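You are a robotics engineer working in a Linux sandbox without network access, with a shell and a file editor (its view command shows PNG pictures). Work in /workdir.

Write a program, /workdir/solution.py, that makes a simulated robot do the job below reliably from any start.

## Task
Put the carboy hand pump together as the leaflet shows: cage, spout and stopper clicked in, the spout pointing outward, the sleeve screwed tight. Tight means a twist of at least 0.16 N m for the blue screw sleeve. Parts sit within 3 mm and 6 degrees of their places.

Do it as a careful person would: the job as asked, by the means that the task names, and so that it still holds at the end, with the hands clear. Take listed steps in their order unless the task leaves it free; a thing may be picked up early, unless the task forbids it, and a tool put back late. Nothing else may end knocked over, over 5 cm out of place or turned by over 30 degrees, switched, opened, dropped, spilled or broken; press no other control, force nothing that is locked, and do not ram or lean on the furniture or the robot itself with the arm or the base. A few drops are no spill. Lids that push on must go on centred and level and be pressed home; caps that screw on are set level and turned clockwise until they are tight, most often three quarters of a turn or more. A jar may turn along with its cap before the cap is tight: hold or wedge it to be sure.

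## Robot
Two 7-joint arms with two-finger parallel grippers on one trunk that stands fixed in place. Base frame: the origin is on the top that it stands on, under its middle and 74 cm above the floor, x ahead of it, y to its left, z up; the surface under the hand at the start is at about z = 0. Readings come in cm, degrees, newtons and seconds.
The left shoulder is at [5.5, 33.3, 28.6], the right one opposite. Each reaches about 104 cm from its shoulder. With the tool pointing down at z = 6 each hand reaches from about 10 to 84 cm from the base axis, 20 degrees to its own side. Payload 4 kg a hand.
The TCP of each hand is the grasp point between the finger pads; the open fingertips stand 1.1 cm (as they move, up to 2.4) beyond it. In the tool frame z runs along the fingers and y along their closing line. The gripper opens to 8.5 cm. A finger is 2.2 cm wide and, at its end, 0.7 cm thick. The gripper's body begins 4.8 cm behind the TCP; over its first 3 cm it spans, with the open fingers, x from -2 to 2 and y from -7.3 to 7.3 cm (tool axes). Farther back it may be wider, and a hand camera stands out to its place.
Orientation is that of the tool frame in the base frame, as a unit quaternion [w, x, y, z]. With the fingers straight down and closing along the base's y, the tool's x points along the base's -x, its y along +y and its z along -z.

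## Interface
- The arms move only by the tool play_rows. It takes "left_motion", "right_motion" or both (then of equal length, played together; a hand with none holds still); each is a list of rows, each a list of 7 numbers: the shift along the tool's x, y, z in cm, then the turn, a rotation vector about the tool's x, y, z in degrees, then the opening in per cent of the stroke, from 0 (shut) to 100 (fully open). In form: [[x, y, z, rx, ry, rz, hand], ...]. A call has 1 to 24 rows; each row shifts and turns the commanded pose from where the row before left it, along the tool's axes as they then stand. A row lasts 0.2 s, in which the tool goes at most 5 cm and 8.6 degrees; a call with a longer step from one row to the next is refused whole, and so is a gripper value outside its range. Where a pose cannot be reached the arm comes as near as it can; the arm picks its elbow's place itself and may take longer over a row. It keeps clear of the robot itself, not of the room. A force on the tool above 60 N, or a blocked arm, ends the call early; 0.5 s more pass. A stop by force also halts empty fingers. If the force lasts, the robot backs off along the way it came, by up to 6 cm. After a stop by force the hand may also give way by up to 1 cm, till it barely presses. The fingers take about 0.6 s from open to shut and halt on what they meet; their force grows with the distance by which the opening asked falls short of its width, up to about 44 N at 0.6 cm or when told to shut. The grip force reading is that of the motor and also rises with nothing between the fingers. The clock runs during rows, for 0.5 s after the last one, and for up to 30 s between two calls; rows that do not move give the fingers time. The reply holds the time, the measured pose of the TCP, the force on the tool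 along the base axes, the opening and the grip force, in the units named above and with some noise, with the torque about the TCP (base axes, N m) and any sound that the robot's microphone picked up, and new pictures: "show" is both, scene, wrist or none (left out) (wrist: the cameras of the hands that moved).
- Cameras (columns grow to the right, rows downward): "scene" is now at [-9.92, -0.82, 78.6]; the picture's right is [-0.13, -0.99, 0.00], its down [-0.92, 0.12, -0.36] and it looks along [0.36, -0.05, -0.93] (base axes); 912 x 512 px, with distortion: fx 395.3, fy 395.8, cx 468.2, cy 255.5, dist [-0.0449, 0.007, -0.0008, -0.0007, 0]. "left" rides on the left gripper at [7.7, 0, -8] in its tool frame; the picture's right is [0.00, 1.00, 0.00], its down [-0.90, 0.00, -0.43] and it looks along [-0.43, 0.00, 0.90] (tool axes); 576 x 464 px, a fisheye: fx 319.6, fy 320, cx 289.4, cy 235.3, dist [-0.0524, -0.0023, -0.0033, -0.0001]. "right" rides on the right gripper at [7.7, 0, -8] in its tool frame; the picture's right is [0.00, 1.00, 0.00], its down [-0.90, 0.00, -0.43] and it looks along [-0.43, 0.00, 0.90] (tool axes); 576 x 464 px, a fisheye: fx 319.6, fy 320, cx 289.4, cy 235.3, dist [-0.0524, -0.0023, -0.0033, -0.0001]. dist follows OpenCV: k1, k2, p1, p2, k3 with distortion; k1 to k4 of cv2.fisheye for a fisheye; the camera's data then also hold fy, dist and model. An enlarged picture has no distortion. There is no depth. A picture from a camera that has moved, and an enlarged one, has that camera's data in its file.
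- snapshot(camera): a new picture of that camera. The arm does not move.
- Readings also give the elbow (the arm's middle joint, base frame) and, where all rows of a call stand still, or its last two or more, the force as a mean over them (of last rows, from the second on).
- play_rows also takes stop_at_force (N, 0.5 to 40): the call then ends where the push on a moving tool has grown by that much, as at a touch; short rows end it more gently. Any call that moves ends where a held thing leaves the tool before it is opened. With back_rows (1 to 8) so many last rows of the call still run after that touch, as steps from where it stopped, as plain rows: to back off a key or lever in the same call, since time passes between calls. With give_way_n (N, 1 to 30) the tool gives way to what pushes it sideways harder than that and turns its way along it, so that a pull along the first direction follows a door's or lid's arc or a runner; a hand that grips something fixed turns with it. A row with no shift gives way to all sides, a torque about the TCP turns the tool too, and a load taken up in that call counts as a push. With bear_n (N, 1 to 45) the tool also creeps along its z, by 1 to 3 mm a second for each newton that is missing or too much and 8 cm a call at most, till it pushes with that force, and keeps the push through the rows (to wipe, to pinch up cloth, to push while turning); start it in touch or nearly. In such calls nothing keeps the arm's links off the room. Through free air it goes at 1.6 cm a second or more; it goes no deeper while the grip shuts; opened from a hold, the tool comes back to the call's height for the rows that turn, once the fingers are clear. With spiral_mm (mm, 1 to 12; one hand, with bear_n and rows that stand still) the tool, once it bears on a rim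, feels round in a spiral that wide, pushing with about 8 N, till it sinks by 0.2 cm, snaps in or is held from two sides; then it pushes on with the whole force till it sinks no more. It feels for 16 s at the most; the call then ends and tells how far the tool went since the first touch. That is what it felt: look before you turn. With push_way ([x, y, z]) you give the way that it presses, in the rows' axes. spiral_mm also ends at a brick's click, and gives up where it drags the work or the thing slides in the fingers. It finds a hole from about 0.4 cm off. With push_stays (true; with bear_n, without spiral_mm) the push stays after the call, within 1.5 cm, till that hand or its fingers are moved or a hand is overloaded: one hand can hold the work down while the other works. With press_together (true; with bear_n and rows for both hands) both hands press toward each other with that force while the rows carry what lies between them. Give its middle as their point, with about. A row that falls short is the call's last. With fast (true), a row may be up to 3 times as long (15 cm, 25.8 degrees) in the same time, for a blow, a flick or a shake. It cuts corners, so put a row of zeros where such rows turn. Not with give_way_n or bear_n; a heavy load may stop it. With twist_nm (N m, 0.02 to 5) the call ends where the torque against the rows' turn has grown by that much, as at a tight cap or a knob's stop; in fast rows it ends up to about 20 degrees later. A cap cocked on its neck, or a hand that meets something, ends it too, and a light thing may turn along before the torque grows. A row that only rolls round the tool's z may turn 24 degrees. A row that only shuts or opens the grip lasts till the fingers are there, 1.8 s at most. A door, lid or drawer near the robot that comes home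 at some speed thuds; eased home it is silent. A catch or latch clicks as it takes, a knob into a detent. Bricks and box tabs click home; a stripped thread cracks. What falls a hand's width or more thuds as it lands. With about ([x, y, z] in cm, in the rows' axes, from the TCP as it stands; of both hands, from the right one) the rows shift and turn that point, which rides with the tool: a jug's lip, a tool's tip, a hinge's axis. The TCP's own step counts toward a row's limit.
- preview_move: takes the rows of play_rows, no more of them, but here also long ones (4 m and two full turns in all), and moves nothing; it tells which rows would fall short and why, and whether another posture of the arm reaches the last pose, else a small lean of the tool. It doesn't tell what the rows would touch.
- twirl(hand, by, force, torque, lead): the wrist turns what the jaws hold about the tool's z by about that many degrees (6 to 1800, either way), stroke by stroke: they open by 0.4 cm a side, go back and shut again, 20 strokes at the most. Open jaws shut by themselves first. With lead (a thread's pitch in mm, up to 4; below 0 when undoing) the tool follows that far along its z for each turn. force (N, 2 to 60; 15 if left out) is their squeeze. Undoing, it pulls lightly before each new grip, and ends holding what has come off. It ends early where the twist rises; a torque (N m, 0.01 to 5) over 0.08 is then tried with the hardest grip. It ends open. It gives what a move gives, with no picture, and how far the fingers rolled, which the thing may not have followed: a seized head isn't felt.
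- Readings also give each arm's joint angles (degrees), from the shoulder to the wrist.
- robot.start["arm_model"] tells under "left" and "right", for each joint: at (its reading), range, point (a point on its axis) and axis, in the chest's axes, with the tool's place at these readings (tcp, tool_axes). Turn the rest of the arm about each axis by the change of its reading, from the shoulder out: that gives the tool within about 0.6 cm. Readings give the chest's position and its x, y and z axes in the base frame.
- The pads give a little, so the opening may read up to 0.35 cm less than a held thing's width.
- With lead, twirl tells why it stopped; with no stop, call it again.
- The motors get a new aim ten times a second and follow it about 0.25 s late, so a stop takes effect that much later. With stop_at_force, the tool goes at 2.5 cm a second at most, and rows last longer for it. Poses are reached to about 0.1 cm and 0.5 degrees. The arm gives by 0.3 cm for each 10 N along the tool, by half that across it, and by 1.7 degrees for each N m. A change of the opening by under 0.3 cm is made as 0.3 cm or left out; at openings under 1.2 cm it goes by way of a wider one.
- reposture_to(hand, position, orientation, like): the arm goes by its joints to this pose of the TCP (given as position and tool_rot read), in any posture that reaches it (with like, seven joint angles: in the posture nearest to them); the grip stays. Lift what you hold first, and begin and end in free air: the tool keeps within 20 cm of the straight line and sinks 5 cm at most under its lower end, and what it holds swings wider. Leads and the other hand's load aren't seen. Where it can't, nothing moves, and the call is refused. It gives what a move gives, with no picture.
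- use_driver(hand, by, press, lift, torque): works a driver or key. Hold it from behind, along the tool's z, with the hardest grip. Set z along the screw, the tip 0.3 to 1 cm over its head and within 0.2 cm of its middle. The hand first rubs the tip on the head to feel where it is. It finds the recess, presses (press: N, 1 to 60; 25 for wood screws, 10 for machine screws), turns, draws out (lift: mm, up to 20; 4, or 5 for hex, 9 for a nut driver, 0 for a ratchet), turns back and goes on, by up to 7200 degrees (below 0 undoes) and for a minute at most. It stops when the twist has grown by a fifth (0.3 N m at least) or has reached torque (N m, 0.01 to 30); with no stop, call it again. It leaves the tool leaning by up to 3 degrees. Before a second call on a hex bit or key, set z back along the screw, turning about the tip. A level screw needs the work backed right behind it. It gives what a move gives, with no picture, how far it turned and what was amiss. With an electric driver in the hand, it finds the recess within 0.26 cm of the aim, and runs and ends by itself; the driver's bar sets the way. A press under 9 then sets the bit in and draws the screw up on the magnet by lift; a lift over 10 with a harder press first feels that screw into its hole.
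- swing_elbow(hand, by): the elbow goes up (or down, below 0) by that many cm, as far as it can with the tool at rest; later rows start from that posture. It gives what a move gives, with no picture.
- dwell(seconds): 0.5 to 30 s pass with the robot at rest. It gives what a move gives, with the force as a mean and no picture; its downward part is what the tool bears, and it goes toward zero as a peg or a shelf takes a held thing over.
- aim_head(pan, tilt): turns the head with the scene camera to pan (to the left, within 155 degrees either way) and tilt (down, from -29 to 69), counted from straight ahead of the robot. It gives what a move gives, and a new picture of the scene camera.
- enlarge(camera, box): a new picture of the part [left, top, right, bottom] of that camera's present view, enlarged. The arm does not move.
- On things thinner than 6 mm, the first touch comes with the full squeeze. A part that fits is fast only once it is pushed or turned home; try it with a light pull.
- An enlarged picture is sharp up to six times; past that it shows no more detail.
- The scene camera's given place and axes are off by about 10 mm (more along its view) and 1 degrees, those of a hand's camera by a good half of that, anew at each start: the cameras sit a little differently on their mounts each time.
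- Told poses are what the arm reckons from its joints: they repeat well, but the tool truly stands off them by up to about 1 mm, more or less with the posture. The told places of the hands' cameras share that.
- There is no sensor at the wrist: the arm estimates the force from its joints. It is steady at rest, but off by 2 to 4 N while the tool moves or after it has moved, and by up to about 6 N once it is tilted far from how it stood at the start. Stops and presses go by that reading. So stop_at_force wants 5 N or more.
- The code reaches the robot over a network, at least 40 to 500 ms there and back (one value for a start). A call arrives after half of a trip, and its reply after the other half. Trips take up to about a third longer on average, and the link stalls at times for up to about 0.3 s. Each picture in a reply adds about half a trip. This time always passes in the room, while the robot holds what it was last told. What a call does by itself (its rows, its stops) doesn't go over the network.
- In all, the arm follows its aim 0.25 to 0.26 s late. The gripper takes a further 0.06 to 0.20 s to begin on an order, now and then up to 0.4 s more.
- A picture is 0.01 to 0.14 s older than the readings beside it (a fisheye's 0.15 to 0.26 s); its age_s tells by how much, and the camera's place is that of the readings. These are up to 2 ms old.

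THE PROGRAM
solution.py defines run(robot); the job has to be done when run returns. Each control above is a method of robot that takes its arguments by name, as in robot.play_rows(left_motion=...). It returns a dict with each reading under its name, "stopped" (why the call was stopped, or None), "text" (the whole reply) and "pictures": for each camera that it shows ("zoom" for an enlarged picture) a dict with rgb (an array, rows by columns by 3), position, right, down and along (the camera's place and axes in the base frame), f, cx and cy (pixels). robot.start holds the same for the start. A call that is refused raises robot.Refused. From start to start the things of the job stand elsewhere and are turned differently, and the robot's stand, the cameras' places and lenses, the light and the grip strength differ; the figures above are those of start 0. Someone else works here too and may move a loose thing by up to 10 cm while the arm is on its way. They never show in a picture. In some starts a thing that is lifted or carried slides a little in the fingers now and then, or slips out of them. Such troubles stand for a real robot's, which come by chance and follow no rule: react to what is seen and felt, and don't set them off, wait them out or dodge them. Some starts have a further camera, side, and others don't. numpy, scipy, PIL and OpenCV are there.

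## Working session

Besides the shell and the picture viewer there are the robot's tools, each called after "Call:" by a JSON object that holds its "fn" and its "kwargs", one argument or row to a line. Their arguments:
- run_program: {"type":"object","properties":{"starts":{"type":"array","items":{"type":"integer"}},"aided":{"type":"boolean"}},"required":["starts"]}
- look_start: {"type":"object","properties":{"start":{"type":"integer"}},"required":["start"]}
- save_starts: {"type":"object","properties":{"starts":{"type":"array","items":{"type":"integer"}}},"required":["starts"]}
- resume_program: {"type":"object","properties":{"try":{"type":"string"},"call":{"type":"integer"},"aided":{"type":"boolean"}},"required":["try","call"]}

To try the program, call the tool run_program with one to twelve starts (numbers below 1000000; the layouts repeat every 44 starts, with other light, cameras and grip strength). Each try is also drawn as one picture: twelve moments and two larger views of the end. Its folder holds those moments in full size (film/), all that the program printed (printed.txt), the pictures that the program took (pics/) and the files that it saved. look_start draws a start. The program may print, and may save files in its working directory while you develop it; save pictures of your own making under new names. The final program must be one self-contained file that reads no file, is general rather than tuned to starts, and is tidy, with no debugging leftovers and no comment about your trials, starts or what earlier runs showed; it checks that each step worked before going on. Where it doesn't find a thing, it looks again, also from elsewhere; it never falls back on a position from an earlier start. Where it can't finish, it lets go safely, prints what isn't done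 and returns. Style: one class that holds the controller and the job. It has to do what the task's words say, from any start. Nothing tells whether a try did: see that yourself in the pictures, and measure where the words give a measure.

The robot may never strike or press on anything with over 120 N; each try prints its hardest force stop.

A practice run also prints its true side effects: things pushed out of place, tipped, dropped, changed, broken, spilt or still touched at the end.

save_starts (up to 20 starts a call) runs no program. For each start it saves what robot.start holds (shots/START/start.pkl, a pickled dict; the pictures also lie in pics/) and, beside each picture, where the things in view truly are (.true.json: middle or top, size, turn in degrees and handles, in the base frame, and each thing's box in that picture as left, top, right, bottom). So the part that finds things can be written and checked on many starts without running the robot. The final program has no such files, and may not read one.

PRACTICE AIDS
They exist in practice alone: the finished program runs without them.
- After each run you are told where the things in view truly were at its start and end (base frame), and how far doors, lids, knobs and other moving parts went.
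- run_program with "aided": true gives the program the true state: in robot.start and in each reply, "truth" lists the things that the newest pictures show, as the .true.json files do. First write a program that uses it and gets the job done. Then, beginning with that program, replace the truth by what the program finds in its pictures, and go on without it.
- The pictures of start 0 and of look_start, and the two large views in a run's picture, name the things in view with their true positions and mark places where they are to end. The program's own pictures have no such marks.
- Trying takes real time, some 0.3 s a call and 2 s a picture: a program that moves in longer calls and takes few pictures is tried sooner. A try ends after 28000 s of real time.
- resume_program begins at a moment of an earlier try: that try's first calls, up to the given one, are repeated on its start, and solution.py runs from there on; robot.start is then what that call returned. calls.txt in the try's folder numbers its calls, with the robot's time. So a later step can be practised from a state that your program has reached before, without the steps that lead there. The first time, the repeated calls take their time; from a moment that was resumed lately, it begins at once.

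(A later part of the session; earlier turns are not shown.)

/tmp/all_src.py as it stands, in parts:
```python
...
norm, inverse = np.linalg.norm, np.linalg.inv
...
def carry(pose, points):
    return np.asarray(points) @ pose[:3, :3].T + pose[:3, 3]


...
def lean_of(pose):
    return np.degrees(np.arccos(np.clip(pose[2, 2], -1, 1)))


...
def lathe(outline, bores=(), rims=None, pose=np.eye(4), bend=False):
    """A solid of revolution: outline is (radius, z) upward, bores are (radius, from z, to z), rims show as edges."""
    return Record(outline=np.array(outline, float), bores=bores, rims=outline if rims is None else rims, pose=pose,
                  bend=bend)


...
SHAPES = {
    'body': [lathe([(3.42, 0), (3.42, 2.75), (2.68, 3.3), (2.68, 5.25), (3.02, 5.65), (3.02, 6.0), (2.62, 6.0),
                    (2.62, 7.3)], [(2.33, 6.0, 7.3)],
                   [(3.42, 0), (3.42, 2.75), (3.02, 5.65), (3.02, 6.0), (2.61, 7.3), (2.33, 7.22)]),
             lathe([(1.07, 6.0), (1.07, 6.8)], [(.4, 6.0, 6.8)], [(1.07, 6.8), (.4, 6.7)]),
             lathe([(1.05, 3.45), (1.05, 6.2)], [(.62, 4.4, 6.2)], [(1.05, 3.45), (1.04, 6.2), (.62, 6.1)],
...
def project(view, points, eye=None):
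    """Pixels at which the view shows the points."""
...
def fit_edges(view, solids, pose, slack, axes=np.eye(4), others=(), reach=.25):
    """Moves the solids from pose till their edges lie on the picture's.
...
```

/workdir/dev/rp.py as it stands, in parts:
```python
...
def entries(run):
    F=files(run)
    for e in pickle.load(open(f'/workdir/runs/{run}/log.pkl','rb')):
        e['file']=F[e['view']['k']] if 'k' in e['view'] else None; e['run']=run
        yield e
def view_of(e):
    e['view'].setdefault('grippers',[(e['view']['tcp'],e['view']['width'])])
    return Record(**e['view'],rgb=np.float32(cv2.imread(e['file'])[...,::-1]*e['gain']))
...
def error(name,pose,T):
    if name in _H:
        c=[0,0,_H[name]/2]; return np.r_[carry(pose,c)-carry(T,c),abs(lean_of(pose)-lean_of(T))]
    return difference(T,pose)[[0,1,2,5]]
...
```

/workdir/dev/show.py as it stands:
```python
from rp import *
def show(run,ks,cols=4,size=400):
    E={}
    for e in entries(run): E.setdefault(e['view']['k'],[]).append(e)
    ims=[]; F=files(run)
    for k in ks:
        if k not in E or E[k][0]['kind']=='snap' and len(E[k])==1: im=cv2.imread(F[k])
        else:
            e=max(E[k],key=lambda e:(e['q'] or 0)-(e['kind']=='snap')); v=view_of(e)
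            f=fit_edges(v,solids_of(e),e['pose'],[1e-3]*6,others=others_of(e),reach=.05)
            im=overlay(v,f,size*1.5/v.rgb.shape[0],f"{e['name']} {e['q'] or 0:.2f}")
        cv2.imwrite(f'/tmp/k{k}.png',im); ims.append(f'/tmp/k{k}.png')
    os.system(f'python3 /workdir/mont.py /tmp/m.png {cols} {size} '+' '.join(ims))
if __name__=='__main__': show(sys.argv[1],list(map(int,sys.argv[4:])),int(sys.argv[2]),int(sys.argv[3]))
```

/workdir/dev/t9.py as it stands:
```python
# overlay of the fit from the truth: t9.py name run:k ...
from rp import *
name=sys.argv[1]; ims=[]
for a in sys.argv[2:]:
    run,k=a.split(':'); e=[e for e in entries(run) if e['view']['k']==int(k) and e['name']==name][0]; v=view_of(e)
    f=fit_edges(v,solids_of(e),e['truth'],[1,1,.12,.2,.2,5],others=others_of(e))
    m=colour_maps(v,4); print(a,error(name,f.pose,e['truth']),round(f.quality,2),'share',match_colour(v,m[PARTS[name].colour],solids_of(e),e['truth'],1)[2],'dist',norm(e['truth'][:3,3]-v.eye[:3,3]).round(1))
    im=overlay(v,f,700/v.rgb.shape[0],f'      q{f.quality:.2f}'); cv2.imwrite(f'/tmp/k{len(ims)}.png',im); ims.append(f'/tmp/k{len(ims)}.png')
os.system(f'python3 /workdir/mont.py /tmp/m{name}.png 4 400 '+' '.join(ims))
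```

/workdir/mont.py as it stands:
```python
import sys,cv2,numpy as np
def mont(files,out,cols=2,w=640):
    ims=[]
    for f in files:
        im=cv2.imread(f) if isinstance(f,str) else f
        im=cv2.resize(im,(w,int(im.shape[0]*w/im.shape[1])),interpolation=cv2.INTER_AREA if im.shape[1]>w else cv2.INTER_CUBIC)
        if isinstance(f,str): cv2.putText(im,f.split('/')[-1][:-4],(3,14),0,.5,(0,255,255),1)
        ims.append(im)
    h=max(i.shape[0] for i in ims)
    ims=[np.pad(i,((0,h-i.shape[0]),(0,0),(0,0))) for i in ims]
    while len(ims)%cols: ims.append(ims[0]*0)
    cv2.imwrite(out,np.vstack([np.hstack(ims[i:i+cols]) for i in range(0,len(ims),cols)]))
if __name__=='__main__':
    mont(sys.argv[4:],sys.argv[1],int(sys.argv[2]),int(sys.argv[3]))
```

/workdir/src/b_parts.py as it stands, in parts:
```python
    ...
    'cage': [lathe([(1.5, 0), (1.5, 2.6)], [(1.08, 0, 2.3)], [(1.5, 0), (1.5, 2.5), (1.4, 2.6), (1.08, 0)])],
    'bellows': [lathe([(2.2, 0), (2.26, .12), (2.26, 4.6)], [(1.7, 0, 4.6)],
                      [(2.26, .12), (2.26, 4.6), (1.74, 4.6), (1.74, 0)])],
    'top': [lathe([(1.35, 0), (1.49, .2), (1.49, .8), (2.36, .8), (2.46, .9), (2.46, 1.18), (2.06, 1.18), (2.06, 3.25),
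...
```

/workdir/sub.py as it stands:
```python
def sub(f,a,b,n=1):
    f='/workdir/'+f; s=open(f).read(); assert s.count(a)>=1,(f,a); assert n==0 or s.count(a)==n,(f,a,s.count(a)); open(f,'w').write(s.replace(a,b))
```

```bash
cd /workdir; cat src/c_geom.py
```

```text
def fingertip(width):
    """How far the fingertips stand beyond the TCP at this opening."""
    return np.sqrt(5.715 ** 2 - (width / 2 - .6) ** 2) - 3.315


def gripper_boxes(width):
    """The gripper as boxes in the tool frame: low corners and high corners."""
    half, tip = width / 2, fingertip(width)
    finger = [(-1.1, half, tip - .6, 1.1, half + .75, tip), (-1.1, half, tip - 3.75, 1.1, half + 1.4, tip - .6),
              (-1.9, half + .3, tip - 6, 1.9, half + 3.2, tip - 3.5), (-1.9, 0, -9, 1.9, 6.6 + width / 10, -4.8)]
    boxes = finger + [(x0, -y1, z0, x1, -y0, z1) for x0, y0, z0, x1, y1, z1 in finger]
    boxes += [(-5.9, -4.4, -13, 4, 4.4, -8), (2, -2, -14, 10.6, 2, -7.5), (-4, -5, -18, 8.3, 5, -13)]
    boxes = np.array(boxes)
    return boxes[:, :3], boxes[:, 3:]


def circle(radius, z, count):
    """Points round the z axis, and the tangent at each."""
    angle = np.arange(count) * 2 * np.pi / count
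    cos, sin = np.cos(angle), np.sin(angle)
    return np.c_[radius * cos, radius * sin, np.full(count, z)], np.c_[-sin, cos, np.zeros(count)]


def skin(solids, spacing=.5):
    """Points all over the outside of the solids."""
    points = []
    for solid in solids:
        for low, high in zip(solid.outline, solid.outline[1:]):
            for radius, z in np.linspace(low, high, int(norm(high - low) / spacing) + 2):
                points.append(carry(solid.pose, circle(radius, z, 4 * int(radius * 1.6 / spacing + 1))[0]))
    return np.vstack(points)


def contours(solids, eye, spacing):
    """Points and tangents of the solids' rims and of their flanks' outlines as seen from eye."""
    found = []
    for solid in solids:
        x, y, z = carry(inverse(solid.pose), eye)
        lines = [circle(radius, height, int(2 * np.pi * radius / spacing) + 4) for radius, height in solid.rims]
        if solid.bend:
            radius, top = solid.outline[-1]
            bearing, dip = np.degrees(np.arctan2([y, np.hypot(x, y)], [x, z - top]))
            facing = shift(z=top) @ spin(z=bearing) @ spin(y=dip)
            points, tangents = circle(radius, 0, int(2 * np.pi * radius / spacing) + 4)
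            lines.append((carry(facing, points), tangents @ facing[:3, :3].T))
        for (r0, z0), (r1, z1) in zip(solid.outline, solid.outline[1:]):
            cosine = (r0 + (z - z0) * (r1 - r0) / max(z1 - z0, 1e-6)) / max(np.hypot(x, y), 1e-6)
            if z1 - z0 < spacing or abs(cosine) >= 1:
                continue
            count = int((z1 - z0) / spacing)
            for angle in np.arctan2(y, x) + np.arccos(cosine) * np.array([-1, 1]):
                low = np.array([r0 * np.cos(angle), r0 * np.sin(angle), z0])
                span = np.array([r1 * np.cos(angle), r1 * np.sin(angle), z1]) - low
                lines.append((low + (np.arange(count)[:, None] + .5) / count * span,
                              np.tile(span / norm(span), (count, 1))))
        found += [(carry(solid.pose, points), tangents @ solid.pose[:3, :3].T) for points, tangents in lines]
    return [np.vstack(column) for column in zip(*found)]


def behind_solids(points, eye, solids):
    """Which points the solids hide from eye."""
    hidden = np.zeros(len(points), bool)
    steps = np.r_[np.arange(.08, 1, .08), np.arange(1, 14, .2)][:, None, None]
    for solid in solids:
        local = inverse(solid.pose)
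        start = carry(local, points)
        way = carry(local, eye) - start
        probe = start + steps * way / norm(way, axis=1, keepdims=True)
        radius, z = np.hypot(probe[..., 0], probe[..., 1]), probe[..., 2]
        radii, heights = solid.outline.T
        inside = (z > heights[0] + .01) & (z < heights[-1] - .01) & (radius < np.interp(z, heights, radii) - .02)
        for size, low, high in solid.bores:
            inside &= (radius > size + .02) | (z < low - .01) | (z > high + .01)
        hidden |= inside.any(0)
    return hidden


def behind_boxes(points, eye, low, high):
    """Which points the boxes hide from eye."""
    way = (eye - points)[:, None] + 1e-9
    first, second = (low - points[:, None]) / way, (high - points[:, None]) / way
    enter, leave = np.minimum(first, second).max(2), np.maximum(first, second).min(2)
    return ((enter < leave) & (leave > 0) & (enter < 1)).any(1)


def project(view, points, eye=None):
    """Pixels at which the view shows the points."""
    x, y, z = np.moveaxis(carry(inverse(view.eye if eye is None else eye), points), -1, 0)
    if view.dist is None:
        scale = 1 / np.maximum(z, .1)
    else:
        off = np.hypot(x, y) + 1e-9
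        angle = np.minimum(np.arctan2(off, z), 1.3)
        scale = angle * np.polyval([*view.dist[::-1], 1], angle ** 2) / off
    return np.stack([x * scale, y * scale], -1) * view.focal + view.centre


def on_level(view, pixel, height):
    """The point at this height that the view shows at the pixel."""
    x, y = (np.asarray(pixel) - view.centre) / view.focal
    z = 1.
    if view.dist is not None:
        bent = angle = np.hypot(x, y) + 1e-9
        for _ in range(6):
            angle = bent / np.polyval([*view.dist[::-1], 1], min(angle, 1.3) ** 2)
        z = bent / np.tan(angle)
    way = view.eye[:3, :3] @ [x, y, z]
    return view.eye[:3, 3] + way * (height - view.eye[2, 3]) / min(way[2], -1e-3)


def silhouette(view, solids, shrink):
    """Mask of the solids in the view, shrunk by that factor: 1 on them, 0.5 in their bores' mouths."""
    mask = np.zeros((view.rgb.shape[0] // shrink, view.rgb.shape[1] // shrink), np.uint8)

    def fill(points, value):
        pixels = np.clip((project(view, points) + .5) / shrink - .5, -1e3, 1e3)
        cv2.fillConvexPoly(mask, cv2.convexHull(np.int32(pixels * 8)), value, shift=3)

    for solid in solids:
        rims = [circle(radius, z, 20)[0] for radius, z in solid.outline]
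        for pair in zip(rims, rims[1:]):
            fill(carry(solid.pose, np.vstack(pair)), 2)
    for solid in solids:
        above = carry(inverse(solid.pose), view.eye[:3, 3])[2]
        for radius, low, high in solid.bores:
            if above > high == solid.outline[-1, 1] or above < low == solid.outline[0, 1]:
                fill(carry(solid.pose, circle(radius, high if above > high else low, 20)[0]), 1)
    return mask.astype(np.float32) / 2


def sample(image, pixels):
    """The image's values at these pixels; zero outside it."""
    flat = pixels.reshape(-1, 2).astype(np.float32)
    grid = np.pad(flat, ((0, -len(flat) % 1024), (0, 0))).reshape(-1, 1024, 2)
    values = cv2.remap(image, grid, None, cv2.INTER_LINEAR)
    return values.reshape(-1, *image.shape[2:])[:len(flat)].reshape(*pixels.shape[:-1], *image.shape[2:])


def white_balance(rgb):
    """Gains that make the picture's greys neutral."""
    colours = cv2.GaussianBlur(rgb, (0, 0), 1.5)[::3, ::3].reshape(-1, 3).astype(float)
    colours = colours[(colours.min(1) > 45) & (colours.max(1) < 235)]
    tints, grey = np.log(colours / colours[:, 1:2]), np.zeros(3)
    for width in (.15, .12, .1, .08, .06, .05, .04, .04):
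        weights = np.exp(-((tints - grey) ** 2).sum(1) / (2 * width ** 2)) + 1e-12
        grey = weights @ tints / weights.sum()
    return np.exp(-grey)


def colour_maps(view, shrink=1):
    """For each colour of the job, how surely each pixel has it. White comes in several degrees of brightness."""
    rgb = cv2.resize(view.rgb, None, fx=1 / shrink, fy=1 / shrink, interpolation=cv2.INTER_AREA)
    level = np.log(rgb + 8)
    red, blue, light = level[..., 0] - level[..., 1], level[..., 2] - level[..., 1], rgb.mean(2)
    neutral = ramp(abs(blue - red), .33, .2) * ramp(abs(red), .2, .13)
    return {'red': [ramp(red, .4, .6) * ramp(blue, -.4, -.25)],
            'blue': [ramp(blue, .2, .33) * ramp(red, .1, 0)],
            'pale': [ramp(red, -.1, -.17) * ramp(blue, .02, .07) * ramp(blue, .33, .24)],
            'white': [neutral * ramp(light / limit, .95, 1.05) for limit in (85, 105, 124, 145, 168, 194, 222)],
            'neutral': neutral, 'light': light,
            'wood': ramp(blue, -.12, -.22) * ramp(red, .05, .12) * ramp(red, .55, .4)}


def in_sight(view, points):
    """Which points lie inside the picture and are not behind any fingers."""
    pixels = project(view, points)
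    inside = ((pixels > 4) & (pixels < np.array(view.rgb.shape[1::-1]) - 5)).all(1)
    for tcp, width in view.grippers:
        (low, high), local = gripper_boxes(width), inverse(tcp)
        inside &= ~behind_boxes(carry(local, points), carry(local, view.eye[:3, 3]), low[:8] - .12, high[:8] + .12)
    return inside


def fit_edges(view, solids, pose, slack, axes=np.eye(4), others=(), reach=.25):
    """Moves the solids from pose till their edges lie on the picture's.

    slack tells how far they may go along and about the given axes; others are solids that may hide them.
    """
    image = cv2.GaussianBlur(np.sqrt(view.rgb + 8), (0, 0), 1.1)
    eye, start, turn = view.eye[:3, 3], pose, np.kron(np.eye(2), axes[:3, :3])
    stiffness = turn @ np.diag(1 / np.square(slack)) @ turn.T
    pixel = norm(pose[:3, 3] - eye) / view.focal[0]
    spacing = .06 * np.sqrt(sum(np.ptp(solid.outline[:, 1]) + solid.outline[:, 0].max() for solid in solids))
    for window in np.geomspace(reach, max(.035, 1.5 * pixel), 4):
        points, tangents = contours(solids, carry(inverse(pose), eye), spacing)
        seen = in_sight(view, carry(pose, points))
        seen[seen] = ~behind_solids(carry(pose, points[seen]), eye, placed(pose, solids) + list(others))
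        points, tangents = points[seen], tangents[seen]
        if len(points) < 15:
            return Record(pose=pose, quality=0., score=0.)
        offsets = np.linspace(-2.5, 2.5, 2 * int(2.5 * window / pixel) + 3) * window / pixel
        middles = (offsets[1:] + offsets[:-1]) / 2
        for _ in range(5):
            world = carry(pose, points)
            pixels = project(view, world)
            along = project(view, carry(pose, points + .01 * tangents)) - pixels
            along /= norm(along, axis=1, keepdims=True) + 1e-9
            across = along[:, ::-1] * [1, -1]
            line = np.clip(pixels[:, None] + offsets[:, None] * across[:, None], 0, np.array(image.shape[1::-1]) - 1)
            slope = norm(np.diff(sample(image, line), axis=1), axis=2) / (offsets[1] - offsets[0])
            power = np.maximum(slope - np.median(slope, axis=1, keepdims=True), 0) ** 2
            power *= np.exp(-.5 * (middles * pixel / window) ** 2)
            miss = power @ middles / (power.sum(1) + 1e-9)
            strength = power.max(1) / (power.max(1) + .06 ** 2)
            weight = strength / (1 + (miss * pixel / window) ** 2) * (40 / len(points)) / (window / pixel) ** 2
            rates = np.stack([((project(view, carry(nudge(pose, .01 * unit), points)) - pixels) * across).sum(1) / .01
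                              for unit in np.eye(6)], 1)
            pose = nudge(pose, np.linalg.solve(rates.T * weight @ rates + stiffness,
                                               rates.T * weight @ miss + stiffness @ difference(pose, start)))
    hit = strength * ramp(abs(miss) * pixel / window, 1.2, .6)
    shape = silhouette(view, placed(pose, solids), 1)
    trust = np.where(sample(shape, pixels[:, None] + across[:, None] * [[-3], [3]]).min(1) < .25, 1, .2)
    return Record(pose=pose, quality=np.average(hit, weights=trust), score=(hit - .5 * trust).sum() * spacing,
                  view=view, points=points, pixels=pixels + miss[:, None] * across, across=across, hit=hit)


def adjust_mount(fits, pose):
    """The camera's offset and the pose on the table that explain these fits of one thing, and whether they do."""
    start = standing(pose)

    def misses(unknown):
        mount, (x, y, yaw), wobble = unknown[:6], unknown[6:9], unknown[9:].reshape(-1, 3)
        found = [mount / .8, wobble.ravel() / .05]
        for fit, offset in zip(fits, wobble[1:] + wobble[0]):
            points = carry(nudge(start, np.r_[offset + [x, y, 0], 0, 0, yaw]), fit.points)
            pixels = project(fit.view, points, fit.view.told @ nudge(np.eye(4), mount))
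            found.append(((pixels - fit.pixels) * fit.across).sum(1) * fit.hit / 3)
        return np.concatenate(found)

    result = least_squares(misses, np.zeros(12 + 3 * len(fits)), loss='soft_l1')
    agreed = np.sqrt(np.mean(result.fun ** 2)) < .3 and abs(result.x[9:]).max() < .3
    return result.x[:6], nudge(start, np.r_[result.x[6:8], 0, 0, 0, result.x[8]]), agreed


def box_corners(low, high):
    return np.where(np.array(list(product((0, 1), repeat=3)))[:, None], high, low).transpose(1, 0, 2)


def finger_mask(view, shrink=1):
    """Where the view shows fingers."""
    mask = np.zeros((view.rgb.shape[0] // shrink, view.rgb.shape[1] // shrink), np.uint8)
    for tcp, width in view.grippers:
        low, high = gripper_boxes(width)
        for corners in box_corners(low[:8] - .15, high[:8] + .15):
            pixels = np.clip(project(view, carry(tcp, corners)) / shrink, -3e3, 3e3)
            cv2.fillConvexPoly(mask, cv2.convexHull(np.int32(pixels)), 1)
    return mask > 0


def match_colour(view, maps, solids, pose, reach):
    """Slides the solids over their level, by reach at most, till they cover a patch of one of the maps best.

    Gives the pose, the area covered in square cm less the misfit, and that as a share of the silhouette.
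    """
    shrink = view.rgb.shape[0] // maps[0].shape[0]
    mask = silhouette(view, placed(pose, solids), shrink)
    middle = carry(pose, [0, 0, solids[0].outline[:, 1].mean()])
    cell = shrink * norm(middle - view.eye[:3, 3]) / view.focal[0]
    area = np.sum(mask == 1)
    if area < 10:
        return pose, -np.inf, 0.
    size = 2 * int(.4 / cell + 1) + 1
    near = cv2.dilate(np.uint8(mask > 0), cv2.getStructuringElement(cv2.MORPH_ELLIPSE, (size, size)))
    left, top, wide, high = cv2.boundingRect(near)
    template = np.float32(2 * (mask == 1) - 1.5 * (near > mask * 2))[top:top + high, left:left + wide]
    pad = int(min(reach / cell + 1, mask.shape[0] * .7))
    scores = np.max([cv2.matchTemplate(np.pad(image, pad)[top:top + high + 2 * pad, left:left + wide + 2 * pad],
                                       template, cv2.TM_CCORR) for image in maps], 0) - area
    best = np.array(np.unravel_index(scores.argmax(), scores.shape))
    moved = on_level(view, project(view, middle) + (best[::-1] - pad) * shrink, middle[2]) - middle
    return shift(*moved) @ pose, scores.max() * cell ** 2, scores.max() / area


def colour_share(view, name, pose, others):
    """How much of what the view should show of a part in this pose has the part's colour."""
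    points = carry(pose, SKINS[name])
    points = points[in_sight(view, points)]
    points = points[~behind_solids(points, view.eye[:3, 3], placed(pose, SHAPES[name]) + others)]
    image = colour_maps(view)[PARTS[name].colour][0]
    return sample(np.float32(image), project(view, points)).mean() if len(points) else 0.


def resting_poses(name):
    """The ways in which a part may stand or lie on a level at z = 0, its middle over the origin."""
    points = skin(SHAPES[name], .3)
    poses = []
    for rest in PARTS[name].rests:
        turned = carry(rest, points)
        in_stand = .1 if name == 'spout' and rest[2, 2] > .99 else 0
        base = shift(*-(turned.min(0) + turned.max(0))[:2] / 2, in_stand - turned[:, 2].min()) @ rest
        same_all_round = name not in ('body', 'spout') and abs(rest[2, 2]) > .99
        poses += [spin(z=yaw) @ base for yaw in range(0, 1 if same_all_round else 360, 15)]
    return poses


TABLE = np.stack([*np.meshgrid(np.arange(0, 100, .5), np.arange(-70, 70, .5), indexing='ij'), np.zeros((200, 280))], -1)


def from_above(views, images, height):
    """The images, one for each view, laid onto the level at this height; the nearest views count most."""
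    total, weight = 0, 1e-6
    for view, image in zip(views, images):
        pixels, nearness = project(view, TABLE + [0, 0, height]), (45 / norm(TABLE - view.eye[:3, 3], axis=2)) ** 8
        total += sample(image * view.valid, pixels) * nearness
        weight += sample(view.valid, pixels) * nearness
    return np.float32(total / weight)


def match_outline(layers, yaws):
    """The pose on the table at which all layers' points cover their maps best, and the evidence there."""
    best = -np.inf, None
    for yaw in yaws:
        covers = []
        for evidence, points in layers:
            kernel = np.zeros((121, 121), np.float32)
            np.add.at(kernel, tuple(np.int32(np.round(2 * carry(spin(z=yaw), points)[:, :2]) + 60).T), 1)
            covers.append(cv2.filter2D(evidence, -1, kernel / len(points), borderType=0))
        scores = (np.mean(covers, 0) + np.min(covers, 0)) / 2
        if scores.max() > best[0]:
            best = scores.max(), shift(*TABLE.reshape(-1, 3)[scores.argmax()]) @ spin(z=yaw)
    return best[::-1]


def grid(xs, ys, zs=0):
    return np.stack(np.meshgrid(xs, ys, zs), -1).reshape(-1, 3)


def frame_points(half_x, half_y, z=0, spacing=.5):
    """Points round a rectangle with cut corners."""
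    return np.r_[grid([-half_x, half_x], np.arange(-half_y + .8, half_y - .7, spacing), z),
                 grid(np.arange(-half_x + .8, half_x - .7, spacing), [-half_y, half_y], z)]


def spheres(points, radius):
    return np.c_[points, np.full(len(points), radius)]


SKINS = {name: skin(solids) for name, solids in SHAPES.items()}
```

```bash
cd /workdir/dev; grep -h -E "see#.* bellows 1 " ../runs/023_start*/log.txt ../runs/022_start*/log.txt | cut -c1-140 | head -30; for r in 3 4 6 7 9 18; do grep -E "see#.* bellows 1 " ../runs/023_start$r/log.txt | head -1 | sed "s/.*see#\([0-9]*\).*/023_start$r:\1/"; done | xargs python3 t9.py bellows 023_start0:68 023_start0:101
```

```text
[173] see#63 l bellows 1 [32.91 20.97  0.33] yaw -0 lean 0 q 0.90 share 0.95 sc 19.0 err [ 0.01 -0.03 -0.07] tilt 0/0
[175] see#65 l bellows 1 [35.29 20.73  0.2 ] yaw 0 lean 0 q 0.52 share 0.95 sc 6.7 err [-0.22  0.14 -0.2 ] tilt 0/0
[200] see#70 l bellows 1 [32.51  0.7  -0.02] yaw -0 lean 0 q 0.91 share 0.95 sc 20.2 err [-0.09  0.1  -0.02] tilt 0/0
[208] see#71 r bellows 1 [32.56  0.56 -0.06] yaw 0 lean 0 q 0.90 share 0.88 sc 19.9 err [-0.04 -0.04 -0.06] tilt 0/0
[200] see#84 r bellows 1 [30.33  9.19  0.35] yaw -0 lean 0 q 0.85 share 0.94 sc 17.1 err [ 0.14 -0.01 -0.05] tilt 0/0
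[177] see#67 l bellows 1 [34.94 30.56  0.28] yaw 0 lean 0 q 0.79 share 0.95 sc 15.0 err [ 0.04  0.06 -0.12] tilt 0/0
[167] see#68 r bellows 1 [29.03 -2.34  0.33] yaw -0 lean 0 q 0.87 share 0.87 sc 17.5 err [ 0.03 -0.04 -0.07] tilt 0/0
[178] see#63 r bellows 1 [31.97 16.99  0.36] yaw -0 lean 0 q 0.88 share 0.94 sc 16.9 err [ 0.07 -0.11 -0.04] tilt 0/0
[174] see#68 r bellows 1 [17.67 27.7   0.29] yaw -0 lean 0 q 0.58 share 0.73 sc 6.0 err [-0.03  0.1  -0.11] tilt 0/0
[163] see#58 r bellows 1 [21.21 10.89  0.29] yaw 0 lean 0 q 0.78 share 0.96 sc 14.8 err [-0.09 -0.01 -0.11] tilt 0/0
[283] see#135 l bellows 1 [33.7  29.73  0.17] yaw -0 lean 0 q 0.62 share 0.82 sc 8.1 err [-0.1  -0.17 -0.23] tilt 0/0
[165] see#62 l bellows 1 [35.29 20.74  0.21] yaw 0 lean 0 q 0.55 share 0.95 sc 7.5 err [-0.21  0.14 -0.19] tilt 0/0
[193] see#77 l bellows 1 [30.23  9.29  0.31] yaw -0 lean 0 q 0.88 share 0.92 sc 18.0 err [ 0.03  0.09 -0.09] tilt 0/0
[216] see#97 l bellows 1 [34.91 30.57  0.27] yaw 0 lean 0 q 0.67 share 0.95 sc 12.0 err [ 0.    0.08 -0.13] tilt 0/0
[235] see#83 l bellows 1 [29.16 -2.32  0.19] yaw 0 lean 0 q 0.55 share 0.96 sc 6.2 err [ 0.16 -0.02 -0.21] tilt 0/0
[160] see#60 r bellows 1 [31.92 16.95  0.34] yaw 0 lean 0 q 0.88 share 0.96 sc 17.2 err [ 0.02 -0.15 -0.06] tilt 0/0
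023_start0:68 [-0.29  0.07 -0.22  0.2 ] 0.43 share 0.9447125305401479 dist 20.1
023_start0:101 [-0.32  0.04 -0.21  0.2 ] 0.38 share 0.93714453125 dist 19.9
023_start3:65 [-0.15  0.06 -0.08  0.2 ] 0.68 share 0.9485372942684243 dist 19.2
023_start4:84 [ 0.12 -0.   -0.03  0.06] 0.86 share 0.9200677252435064 dist 20.0
023_start6:67 [ 0.06  0.03 -0.07  0.08] 0.88 share 0.9349835517148484 dist 19.8
023_start7:68 [ 0.04 -0.04 -0.06  0.06] 0.87 share 0.8832285980377692 dist 19.0
023_start9:63 [ 0.07 -0.11 -0.02  0.07] 0.88 share 0.9530627666301722 dist 17.7
023_start18:63 [ 0.01 -0.03 -0.06  0.06] 0.91 share 0.9448871851679105 dist 19.6
```

View /tmp/mbellows.png

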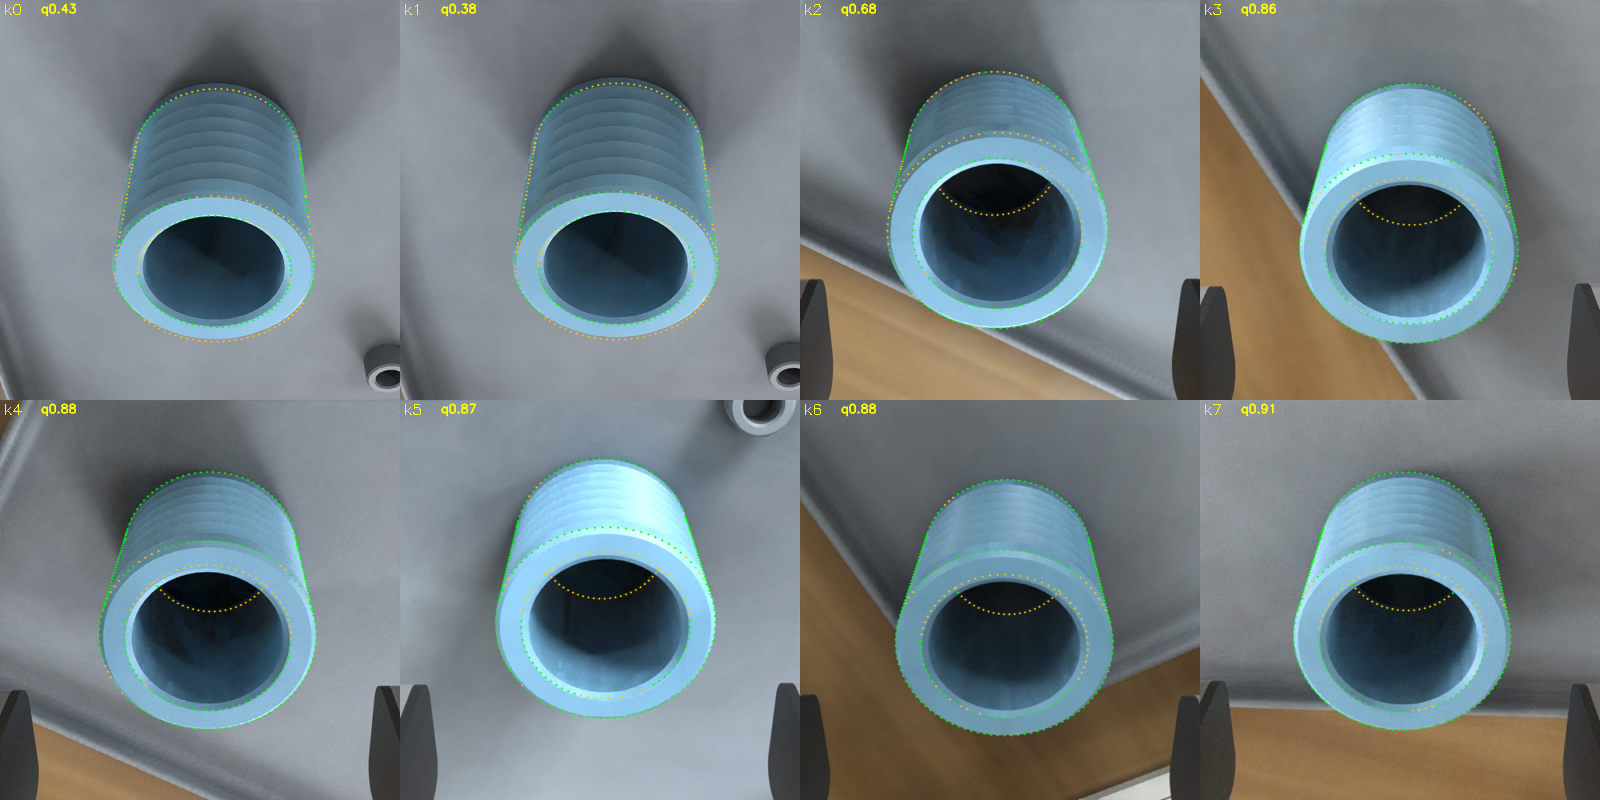

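```bash
cd /workdir/dev; cat > t16.py <<'EOF'
from rp import *
import glob
V=[]
for run in sorted(os.path.basename(r) for r in glob.glob('/workdir/runs/02[23]_start*')):
    A=[e for e in entries(run) if e['name']=='bellows' and e['truth'] is not None and e['kind']=='see' and 'bellows' not in e['fitted'] and lean_of(e['truth'])<1 and not np.allclose(e['view']['eye'],e['view']['told'])]
    seen=set()
    for e in A:
        v=view_of(e); p=project(v,carry(e['truth'],[0,0,2]))/v.rgb.shape[1::-1]
        if v.k in seen or (abs(p-.5)>.25).any() or norm(e['truth'][:3,3]-v.eye[:3,3])>30: continue
        seen.add(v.k); V.append((v,e['truth'],run))
        if len(seen)>2: break
print(len(V))
def shape(p):
    return [lathe([(p['rb'],0),(p['R'],p['zb']),(p['R'],p['zt']),(p['rt'],p['H'])],[(p['ri'],0,p['H']),(p['rc'],p['zc']+.03,p['H'])],[(p['R'],p['zb']),(p['rt'],p['H']),(p['rc'],p['H']),(p['ri'],p['zc'])])]
def ev(p,show=False,S=None):
    F=[fit_edges(v,S or shape(p),T,[1,1,.12,.2,.2,.1]) for v,T,r in V]
    E=np.array([error('bellows',f.pose,T) for f,(v,T,r) in zip(F,V)])
    if show: print(np.array([f.quality for f in F]),'\n',norm(E[:,:2],axis=1),'\n',E[:,2])
    return np.mean([f.quality+f.hit.mean() for f in F])-2*abs(E[:,2].mean())-norm(E[:,:2],axis=1).mean()
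print(ev(None,1,SHAPES['bellows']))
p=dict(rb=2.2,R=2.26,zb=.12,zt=4.3,rt=2.2,H=4.6,ri=1.55,rc=1.72,zc=4.42); b=ev(p,1); print(b)
for step in (.06,.03):
    for k in ('ri','zc','rt','rc','R','zb','zt'):
        for s in (step,-step):
            while 1:
                q={**p,k:p[k]+s}
                if q['zb']<.02: break
                c=ev(q)
                if c>b+.004: p,b=q,c
                else: break
print({k:round(v,2) for k,v in p.items()},b); ev(p,1)
EOF
time python3 t16.py
```

```text
19
[0.83 0.82 0.55 0.79 0.88 0.87 0.7  0.88 0.81 0.42 0.46 0.91 0.68 0.91 0.9  0.86 0.88 0.87 0.88] 
 [0.02 0.08 0.13 0.18 0.09 0.05 0.09 0.15 0.22 0.3  0.34 0.03 0.16 0.13 0.05 0.12 0.07 0.05 0.13] 
 [-0.02 -0.08 -0.15 -0.09 -0.08 -0.06 -0.12 -0.05 -0.05 -0.22 -0.25 -0.06 -0.08 -0.01 -0.06 -0.03 -0.07 -0.06 -0.02]
1.1606239154795983
[0.77 0.82 0.71 0.77 0.69 0.75 0.72 0.73 0.83 0.57 0.6  0.72 0.74 0.76 0.78 0.74 0.77 0.74 0.67] 
 [0.02 0.09 0.1  0.16 0.11 0.06 0.08 0.15 0.21 0.12 0.13 0.06 0.13 0.14 0.07 0.15 0.07 0.04 0.14] 
 [ 0.04 -0.01 -0.02  0.05  0.01 -0.   -0.02  0.04  0.04 -0.01 -0.03  0.02  0.07  0.07  0.04  0.03 -0.01  0.03  0.06]
1.2316426027462795
{'rb': 2.2, 'R': 2.26, 'zb': 0.06, 'zt': 4.36, 'rt': 2.2, 'H': 4.6, 'ri': 1.49, 'rc': 1.72, 'zc': 4.3} 1.3584068526275443
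[0.84 0.84 0.73 0.79 0.76 0.84 0.78 0.78 0.85 0.67 0.67 0.8  0.8  0.83 0.79 0.8  0.84 0.78 0.78] 
 [0.04 0.1  0.1  0.16 0.11 0.05 0.08 0.16 0.23 0.12 0.15 0.06 0.13 0.16 0.07 0.15 0.07 0.03 0.14] 
 [ 0.02 -0.03 -0.04  0.02 -0.01 -0.   -0.04  0.02  0.01 -0.03 -0.05 -0.    0.05  0.04  0.01  0.02 -0.02 -0.    0.04]
real	0m30.356s
user	0m28.915s
sys	0m0.151s
```

```bash
cd /workdir; for s in 3 4 6 18 26 7; do echo == $s; cat runs/023_start$s/printed.txt | cut -c1-200; done; echo; grep -n "STEP stopper" runs/023_start{3,4,6,18}/log.txt
```

```text
== 3
[182] bellows: the left arm was stopped: stopped (left hand): the held thing left the tool; the commanded pose is now the measured one
[263] sleeve: the sleeve has moved
[496] stopper: no free way for the right arm
[504] stopper: reposture_to was refused: it found no way there; nothing moved
[504] stopper: it or the body is not to be seen
[507] stopper: reposture_to was refused: it found no way there; nothing moved
[566] stopper: it or the body is not to be seen
[674] stopper: play_rows was refused: 48 is not a number from 1 to 45
[687] stopper: the body has moved
[695] Not done: stopper.
== 4
[494] stopper: no free way for the right arm
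[500] stopper: reposture_to was refused: it found no way there; nothing moved
[500] stopper: it or the body is not to be seen
[557] stopper: no free way for the left arm
[574] stopper: the stopper is not where it was
[595] stopper: the stopper is not where it was
[603] Not done: stopper.
== 6
[505] stopper: no free way for the left arm
[578] The pump is put together.
== 18
[533] stopper: play_rows was refused: 48 is not a number from 1 to 45
[565] stopper: play_rows was refused: 48 is not a number from 1 to 45
[611] stopper: play_rows was refused: 48 is not a number from 1 to 45
[643] stopper: play_rows was refused: 48 is not a number from 1 to 45
[675] stopper: play_rows was refused: 48 is not a number from 1 to 45
[688] Not done: stopper.
== 26
[118] cage: there is no way to take the cage
[125] cage: there is no way to take the cage
[171] cage: there is no way to take the cage
[178] cage: there is no way to take the cage
[185] cage: there is no way to take the cage
[192] Not done: cage, bellows, top, sleeve, spout, stopper.
== 7
[346] spout: there is no way to take the spout
[502] The pump is put together.

runs/023_start3/log.txt:236:[460] STEP stopper
runs/023_start3/log.txt:259:[504] STEP stopper
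runs/023_start3/log.txt:265:[507] STEP stopper
runs/023_start3/log.txt:296:[568] STEP stopper
runs/023_start3/log.txt:358:[682] STEP stopper
runs/023_start4/log.txt:212:[443] STEP stopper
runs/023_start4/log.txt:248:[500] STEP stopper
runs/023_start4/log.txt:258:[513] STEP stopper
runs/023_start4/log.txt:291:[569] STEP stopper
runs/023_start4/log.txt:296:[579] STEP stopper
runs/023_start6/log.txt:211:[419] STEP stopper
runs/023_start6/log.txt:264:[520] STEP stopper
runs/023_start18/log.txt:203:[407] STEP stopper
runs/023_start18/log.txt:266:[541] STEP stopper
runs/023_start18/log.txt:285:[573] STEP stopper
runs/023_start18/log.txt:309:[619] STEP stopper
runs/023_start18/log.txt:328:[651] STEP stopper
```

```bash
cd /workdir; python3 - <<'EOF'
from sub import sub
sub('src/b_parts.py',"""[lathe([(2.2, 0), (2.26, .12), (2.26, 4.6)], [(1.7, 0, 4.6)],
                      [(2.26, .12), (2.26, 4.6), (1.74, 4.6), (1.74, 0)])],""","""[lathe([(2.2, 0), (2.26, .06), (2.26, 4.36), (2.2, 4.6)], [(1.49, 0, 4.6), (1.72, 4.33, 4.6)],
                      [(2.26, .06), (2.2, 4.6), (1.72, 4.6), (1.49, 4.3)])],""")
EOF
W=190 ./lg 023_start4 443 603 XXX
```

```text
[443] SEAT#130 spout [0.03 0.01 0.14 -0.42 -1.18 -1.05] q 0.82 share 0.65 ('true', ([8.63, -0.07, 8.5]), 0, 'yaw', -1.0, 'bodytilt', 0)
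[443] STEP stopper
[443] route left [28. 32.88 36.] [0 -13 0 108 0 85 50] 2 0.1s
[446] route right [25.74 -33.99 11.11] [-2 18 0 134 1 43 2] 2 0.1s
[450] see#131 r stopper 1 [24.91 -33.12 1.23] yaw -119 lean 90 q 0.88 share 0.70 sc 6.2 err [0.02 0.01 0.03] tilt 90/90
[450] see#131 r stopper 26 [24.91 -33.12 1.23] yaw -119 lean 90 q 0.88 share 0.70 sc 6.2 err [0.02 0.01 0.04] tilt 90/90
[450] PLAN stopper 0 None 0.0s
[450] PLAN stopper 24 ('right', 'cost 7.1 pitch 60', ([2.23, 0. , 2.24]), ([-0., 0., -105.]), 5) 62.0s
[450] PICK stopper right open 2.5 pitch 90 lean 30
[451] route right [25.51 -34.91 7.7] [-16 33 0 126 -8 51 -6] 2 0.0s
[453] see#132 r stopper 1 [24.93 -33.08 1.27] yaw -120 lean 90 q 0.89 share 0.83 sc 5.2 err [0.03 0.05 0.07] tilt 90/90
[458] held#133 stopper w 1.19 (([0.02, -0. , 0.05, 0.09, 0. , -0.08]), 'q 0.89', 'err [-0.07 0.02 0.02] tilt 90/91')
[458] route right [24.28 -28.55 8.73] [47 27 0 138 31 42 14] 2 0.1s
[462] held#134 stopper w 1.19 (([-0.02, -0. , 0.01, 0.02, 0. , -0.02]), 'q 1.00', 'err [0.02 -0.09 0.01] tilt 90/91')
[464] glide right off [-0.02 -0.03 0.05] F [1.2 -1.2 1.2] w 1.19
[465] glide right off [0.01 0.05 0.08] F [0.6 -1.5 3.2] w 1.19
[468] see#135 r stopper 1 [23.03 -29.91 1.19] yaw 178 lean 90 q 0.91 share 0.89 sc 4.9 err [0.03 -0.03 -0.01] tilt 90/90
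[468] see#135 r stopper 26 [23.03 -29.91 1.19] yaw 178 lean 90 q 0.91 share 0.88 sc 4.9 err [0.03 -0.03 -0.01] tilt 90/90
[468] PUT [23. -30. 1.2] 90
[468] PLAN stopper 18 ('right', 'cost 7.2 pitch 60', ([2.23, 0. , 2.24]), ([-0., 0., -105.]), 5) 51.0s
[469] route right [24.26 -6.53 16.77] [55 13 0 121 0 46 98] 4 0.1s
[474] see#136 r body 1 [24.41 -6.62 0.09] yaw -177 lean 0 q 0.74 share 0.88 sc 68.6 err [-0. -0.05 0.09 -0.74]
[480] glide right off [-0.02 0.01 0.03] F [0.7 -1.4 1.3] w 5.99
[483] see#137 r body 1 [24.38 -6.52 -0.] yaw 78 lean 0 q 0.77 share 0.81 sc 71.4 err [0.06 -0.01 -0. -0.64]
[483] see#137 r body 24 [24.38 -6.52 -0.] yaw 78 lean 0 q 0.77 share 0.65 sc 71.0 err [0.06 -0.01 -0. -0.64]
[483] MOVED [-0.04 0.08 -0.11 0.23 0.09 0.09]
[483] PLAN stopper 18 ('right', 'cost 5.5 pitch 60', ([2.23, 0. , 2.24]), None, 5) 1.3s
[483] PICK stopper right open 2.9 pitch 60 lean 30
[484] route right [25.26 -29.81 7.41] [5 34 0 125 -4 51 -3] 4 0.1s
[489] see#138 r stopper 1 [22.93 -29.92 1.14] yaw 180 lean 90 q 0.91 share 0.85 sc 6.2 err [-0.07 -0.03 -0.06] tilt 90/90
[494] held#139 stopper w 1.57 (([-0.13, 0.02, 0.01, 0. , -0.26, 0.]), 'q 0.86', 'err [-0.16 -0.07 -0.03] tilt 90/90')
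[494] route right [24.52 -12.95 10.9] [-4 46 0 128 130 -63 -5] None 1.3s
[494] PRINT stopper: no free way for the right arm
[494] SETBACK
[496] route right [24.9 -28.15 7.7] [79 52 0 136 -135 -54 -7] 4 0.2s
[500] REFUSED reposture_to was refused: it found no way there; nothing moved
[500] PRINT stopper: reposture_to was refused: it found no way there; nothing moved
[500] STEP stopper
[500] PRINT stopper: it or the body is not to be seen
[500] SETBACK
[502] route right [38.92 1.94 6.95] [79 68 16 67 29 88 -140] 3 0.8s
[506] held#140 stopper w 1.57 (([0.02, -0.01, 0.02, 0. , -0.18, 0.]), 'q 0.92', 'err [0.01 -0.03 -0.15] tilt 0/0')
[508] glide right off [0. -0.06 0.02] F [1. -1. 0.8] w 1.57
[509] glide right off [0.02 -0.01 -0.09] F [0.9 -0.5 3.1] w 1.57
[512] see#141 r stopper 1 [39.97 0.08 -0.04] yaw -0 lean 0 q 0.85 share 0.64 sc 4.8 err [-0.03 0.08 -0.04] tilt 0/0
[512] see#141 r stopper 26 [39.97 0.08 -0.04] yaw -0 lean 0 q 0.85 share 0.62 sc 4.8 err [-0.03 0.08 -0.04] tilt 0/0
[512] PUT [40. 0. 0.] 0
[513] STEP stopper
[513] route right [27.92 -18.88 36.] [32 -7 0 103 0 84 148] 2 0.1s
[519] route left [27.93 18.88 36.] [33 -7 0 103 0 84 147] 2 0.0s
[522] leaflet (([44.5, -6.5]), -3) trays [(([30. , -30.5]), 0), (([28. , 14.5]), 12)] [([54.8, -6.2], -94.0), ([28.2, 14.8], -78.0), ([30.0, -30.4], -90.0)]
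[523] see#144 r body 24 [24.41 -6.43 0.01] yaw 78 lean 0 q 0.81 share 0.71 sc 80.6 err [0.08 0.07 0.01 -0.63]
[524] see#145 l stopper 26 [39.82 -0.08 -0.04] yaw 0 lean 0 q 0.88 share 0.51 sc 4.4 err [-0.18 -0.08 -0.04] tilt 0/0
[525] route left [28. 32.88 36.] [0 -13 0 108 0 85 50] 2 0.0s
[527] route right [39.71 1.62 11.06] [52 43 0 82 10 67 33] 2 0.1s
[531] see#147 r stopper 1 [40.04 -0.14 -0.07] yaw 0 lean 0 q 0.88 share 0.49 sc 5.2 err [0.04 -0.14 -0.07] tilt 0/0
[531] see#147 r stopper 26 [40.04 -0.12 -0.04] yaw -0 lean 0 q 0.88 share 0.49 sc 5.2 err [0.04 -0.12 -0.04] tilt 0/0
[531] PLAN stopper 92 ('left', 'cost 2.9 pitch 15', ([0.14, 0. , 3.74]), ([0., 0., -60.]), 1) 28.5s
[532] route right [24.3 -6.35 16.68] [55 13 0 121 0 46 -97] 2 0.1s
[535] see#148 r body 1 [24.36 -6.49 0.04] yaw 78 lean 0 q 0.75 share 0.67 sc 65.2 err [0.04 0.02 0.04 -0.54]
[541] glide right off [0.02 -0.01 0.07] F [-0.8 -1. -0.7] w 5.99
[544] see#149 r body 1 [24.32 -6.59 0.04] yaw 18 lean 0 q 0.74 share 0.65 sc 69.3 err [0.02 0.04 0.04 0.31]
[544] see#149 r body 24 [24.32 -6.59 0.04] yaw 18 lean 0 q 0.74 share 0.60 sc 69.3 err [0.02 0.04 0.04 0.31]
[544] MOVED [-0.08 -0.16 0.02 -0.08 -0.04 -0.06]
[544] PLAN stopper 75 ('left', 'cost 3.2 pitch 15', ([0.14, 0. , 3.74]), None, 1) 3.5s
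[544] PICK stopper left open 2.9 pitch 15 lean 15
[544] route right [28. -32.86 36.] [0 -13 0 108 0 85 50] 2 0.1s
[548] route left [39.97 -0.11 7.68] [36 35 0 110 -26 29 76] 2 0.1s
[552] see#150 l stopper 1 [39.97 0.11 -0.08] yaw 0 lean 0 q 0.90 share 0.74 sc 5.5 err [-0.03 0.11 -0.08] tilt 0/0
[557] held#151 stopper w 1.59 (([-0.08, 0.01, 0.01, -0.01, 0.27, -0.]), 'q 0.87', 'err [-0.06 0.1 -0.16] tilt 0/0')
[557] route left [19.45 -8.14 12.44] [82 31 0 104 19 49 -113] None 1.8s
[557] PRINT stopper: no free way for the left arm
[557] SETBACK
[559] route left [38.05 1.9 8.81] [36 40 0 95 -14 55 138] 2 0.0s
[562] held#152 stopper w 1.59 (([-0.01, 0.01, 0.03, -0.01, 0.14, -0.]), 'q 0.89', 'err [0.13 0.06 -0.11] tilt 0/1')
[564] glide left off [-0.01 0.09 0.03] F [-1.4 0. -1.4] w 1.59
[565] glide left off [-0.04 -0. 0.04] F [-0.9 -0.4 -1.2] w 1.59
[568] see#153 l stopper 1 [37.82 1.99 -0.04] yaw -0 lean 0 q 0.90 share 0.76 sc 5.5 err [-0.08 0.09 -0.04] tilt 0/0
[568] see#153 l stopper 26 [37.82 1.99 -0.04] yaw -0 lean 0 q 0.90 share 0.76 sc 5.5 err [-0.08 0.09 -0.04] tilt 0/0
[568] PUT [38. 2. 0.] 0
[569] STEP stopper
[569] route left [36.91 0.52 11.06] [56 36 0 97 17 54 54] 2 0.1s
[572] unseen#154 stopper
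[574] PRINT stopper: the stopper is not where it was
[574] SETBACK
[579] STEP stopper
[579] route left [27.93 18.88 36.] [33 -7 0 103 0 84 147] 2 0.1s
[582] route right [27.92 -18.88 36.] [32 -7 0 103 0 84 148] 2 0.0s
[585] leaflet (([45. , -6.5]), -3) trays [(([30. , -30.5]), 0), (([28. , 14.5]), 12)] [([54.8, -6.2], -94.0), ([28.2, 14.8], -78.0), ([30.0, -30.4], -90.0)]
[586] see#159 l stopper 26 [37.74 1.86 -0.02] yaw -0 lean 0 q 0.90 share 0.64 sc 4.7 err [-0.16 -0.04 -0.02] tilt 0/0
[587] route right [28. -32.86 36.] [0 -13 0 108 0 85 50] 2 0.0s
[589] route left [36.82 0.38 11.08] [56 36 0 97 17 55 54] 2 0.1s
[593] unseen#161 stopper
[595] PRINT stopper: the stopper is not where it was
[595] SETBACK
[600] route left [28. 32.88 36.] [0 -13 0 108 0 85 50] 2 0.1s
[603] PRINT Not done: stopper.
[603] WALL {'play_rows': (240, 985), 'reposture_to': (198, 652), 'snapshot': (12, 20), 'enlarge': (152, 252)} total 2290 cpu 287
```

```bash
cd /workdir/dev; python3 show.py 023_start4 3 400 153 154 161; sed -n 496,503p ../runs/023_start4/calls.txt | cut -c1-330
```

```text
496 958.6 s play_rows
497 960.2 s reposture_to
498 962.9 s reposture_to
499 965.6 s reposture_to
500 966.7 s play_rows
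501 967.6 s play_rows
502 971.9 s reposture_to
503 975.2 s reposture_to
```

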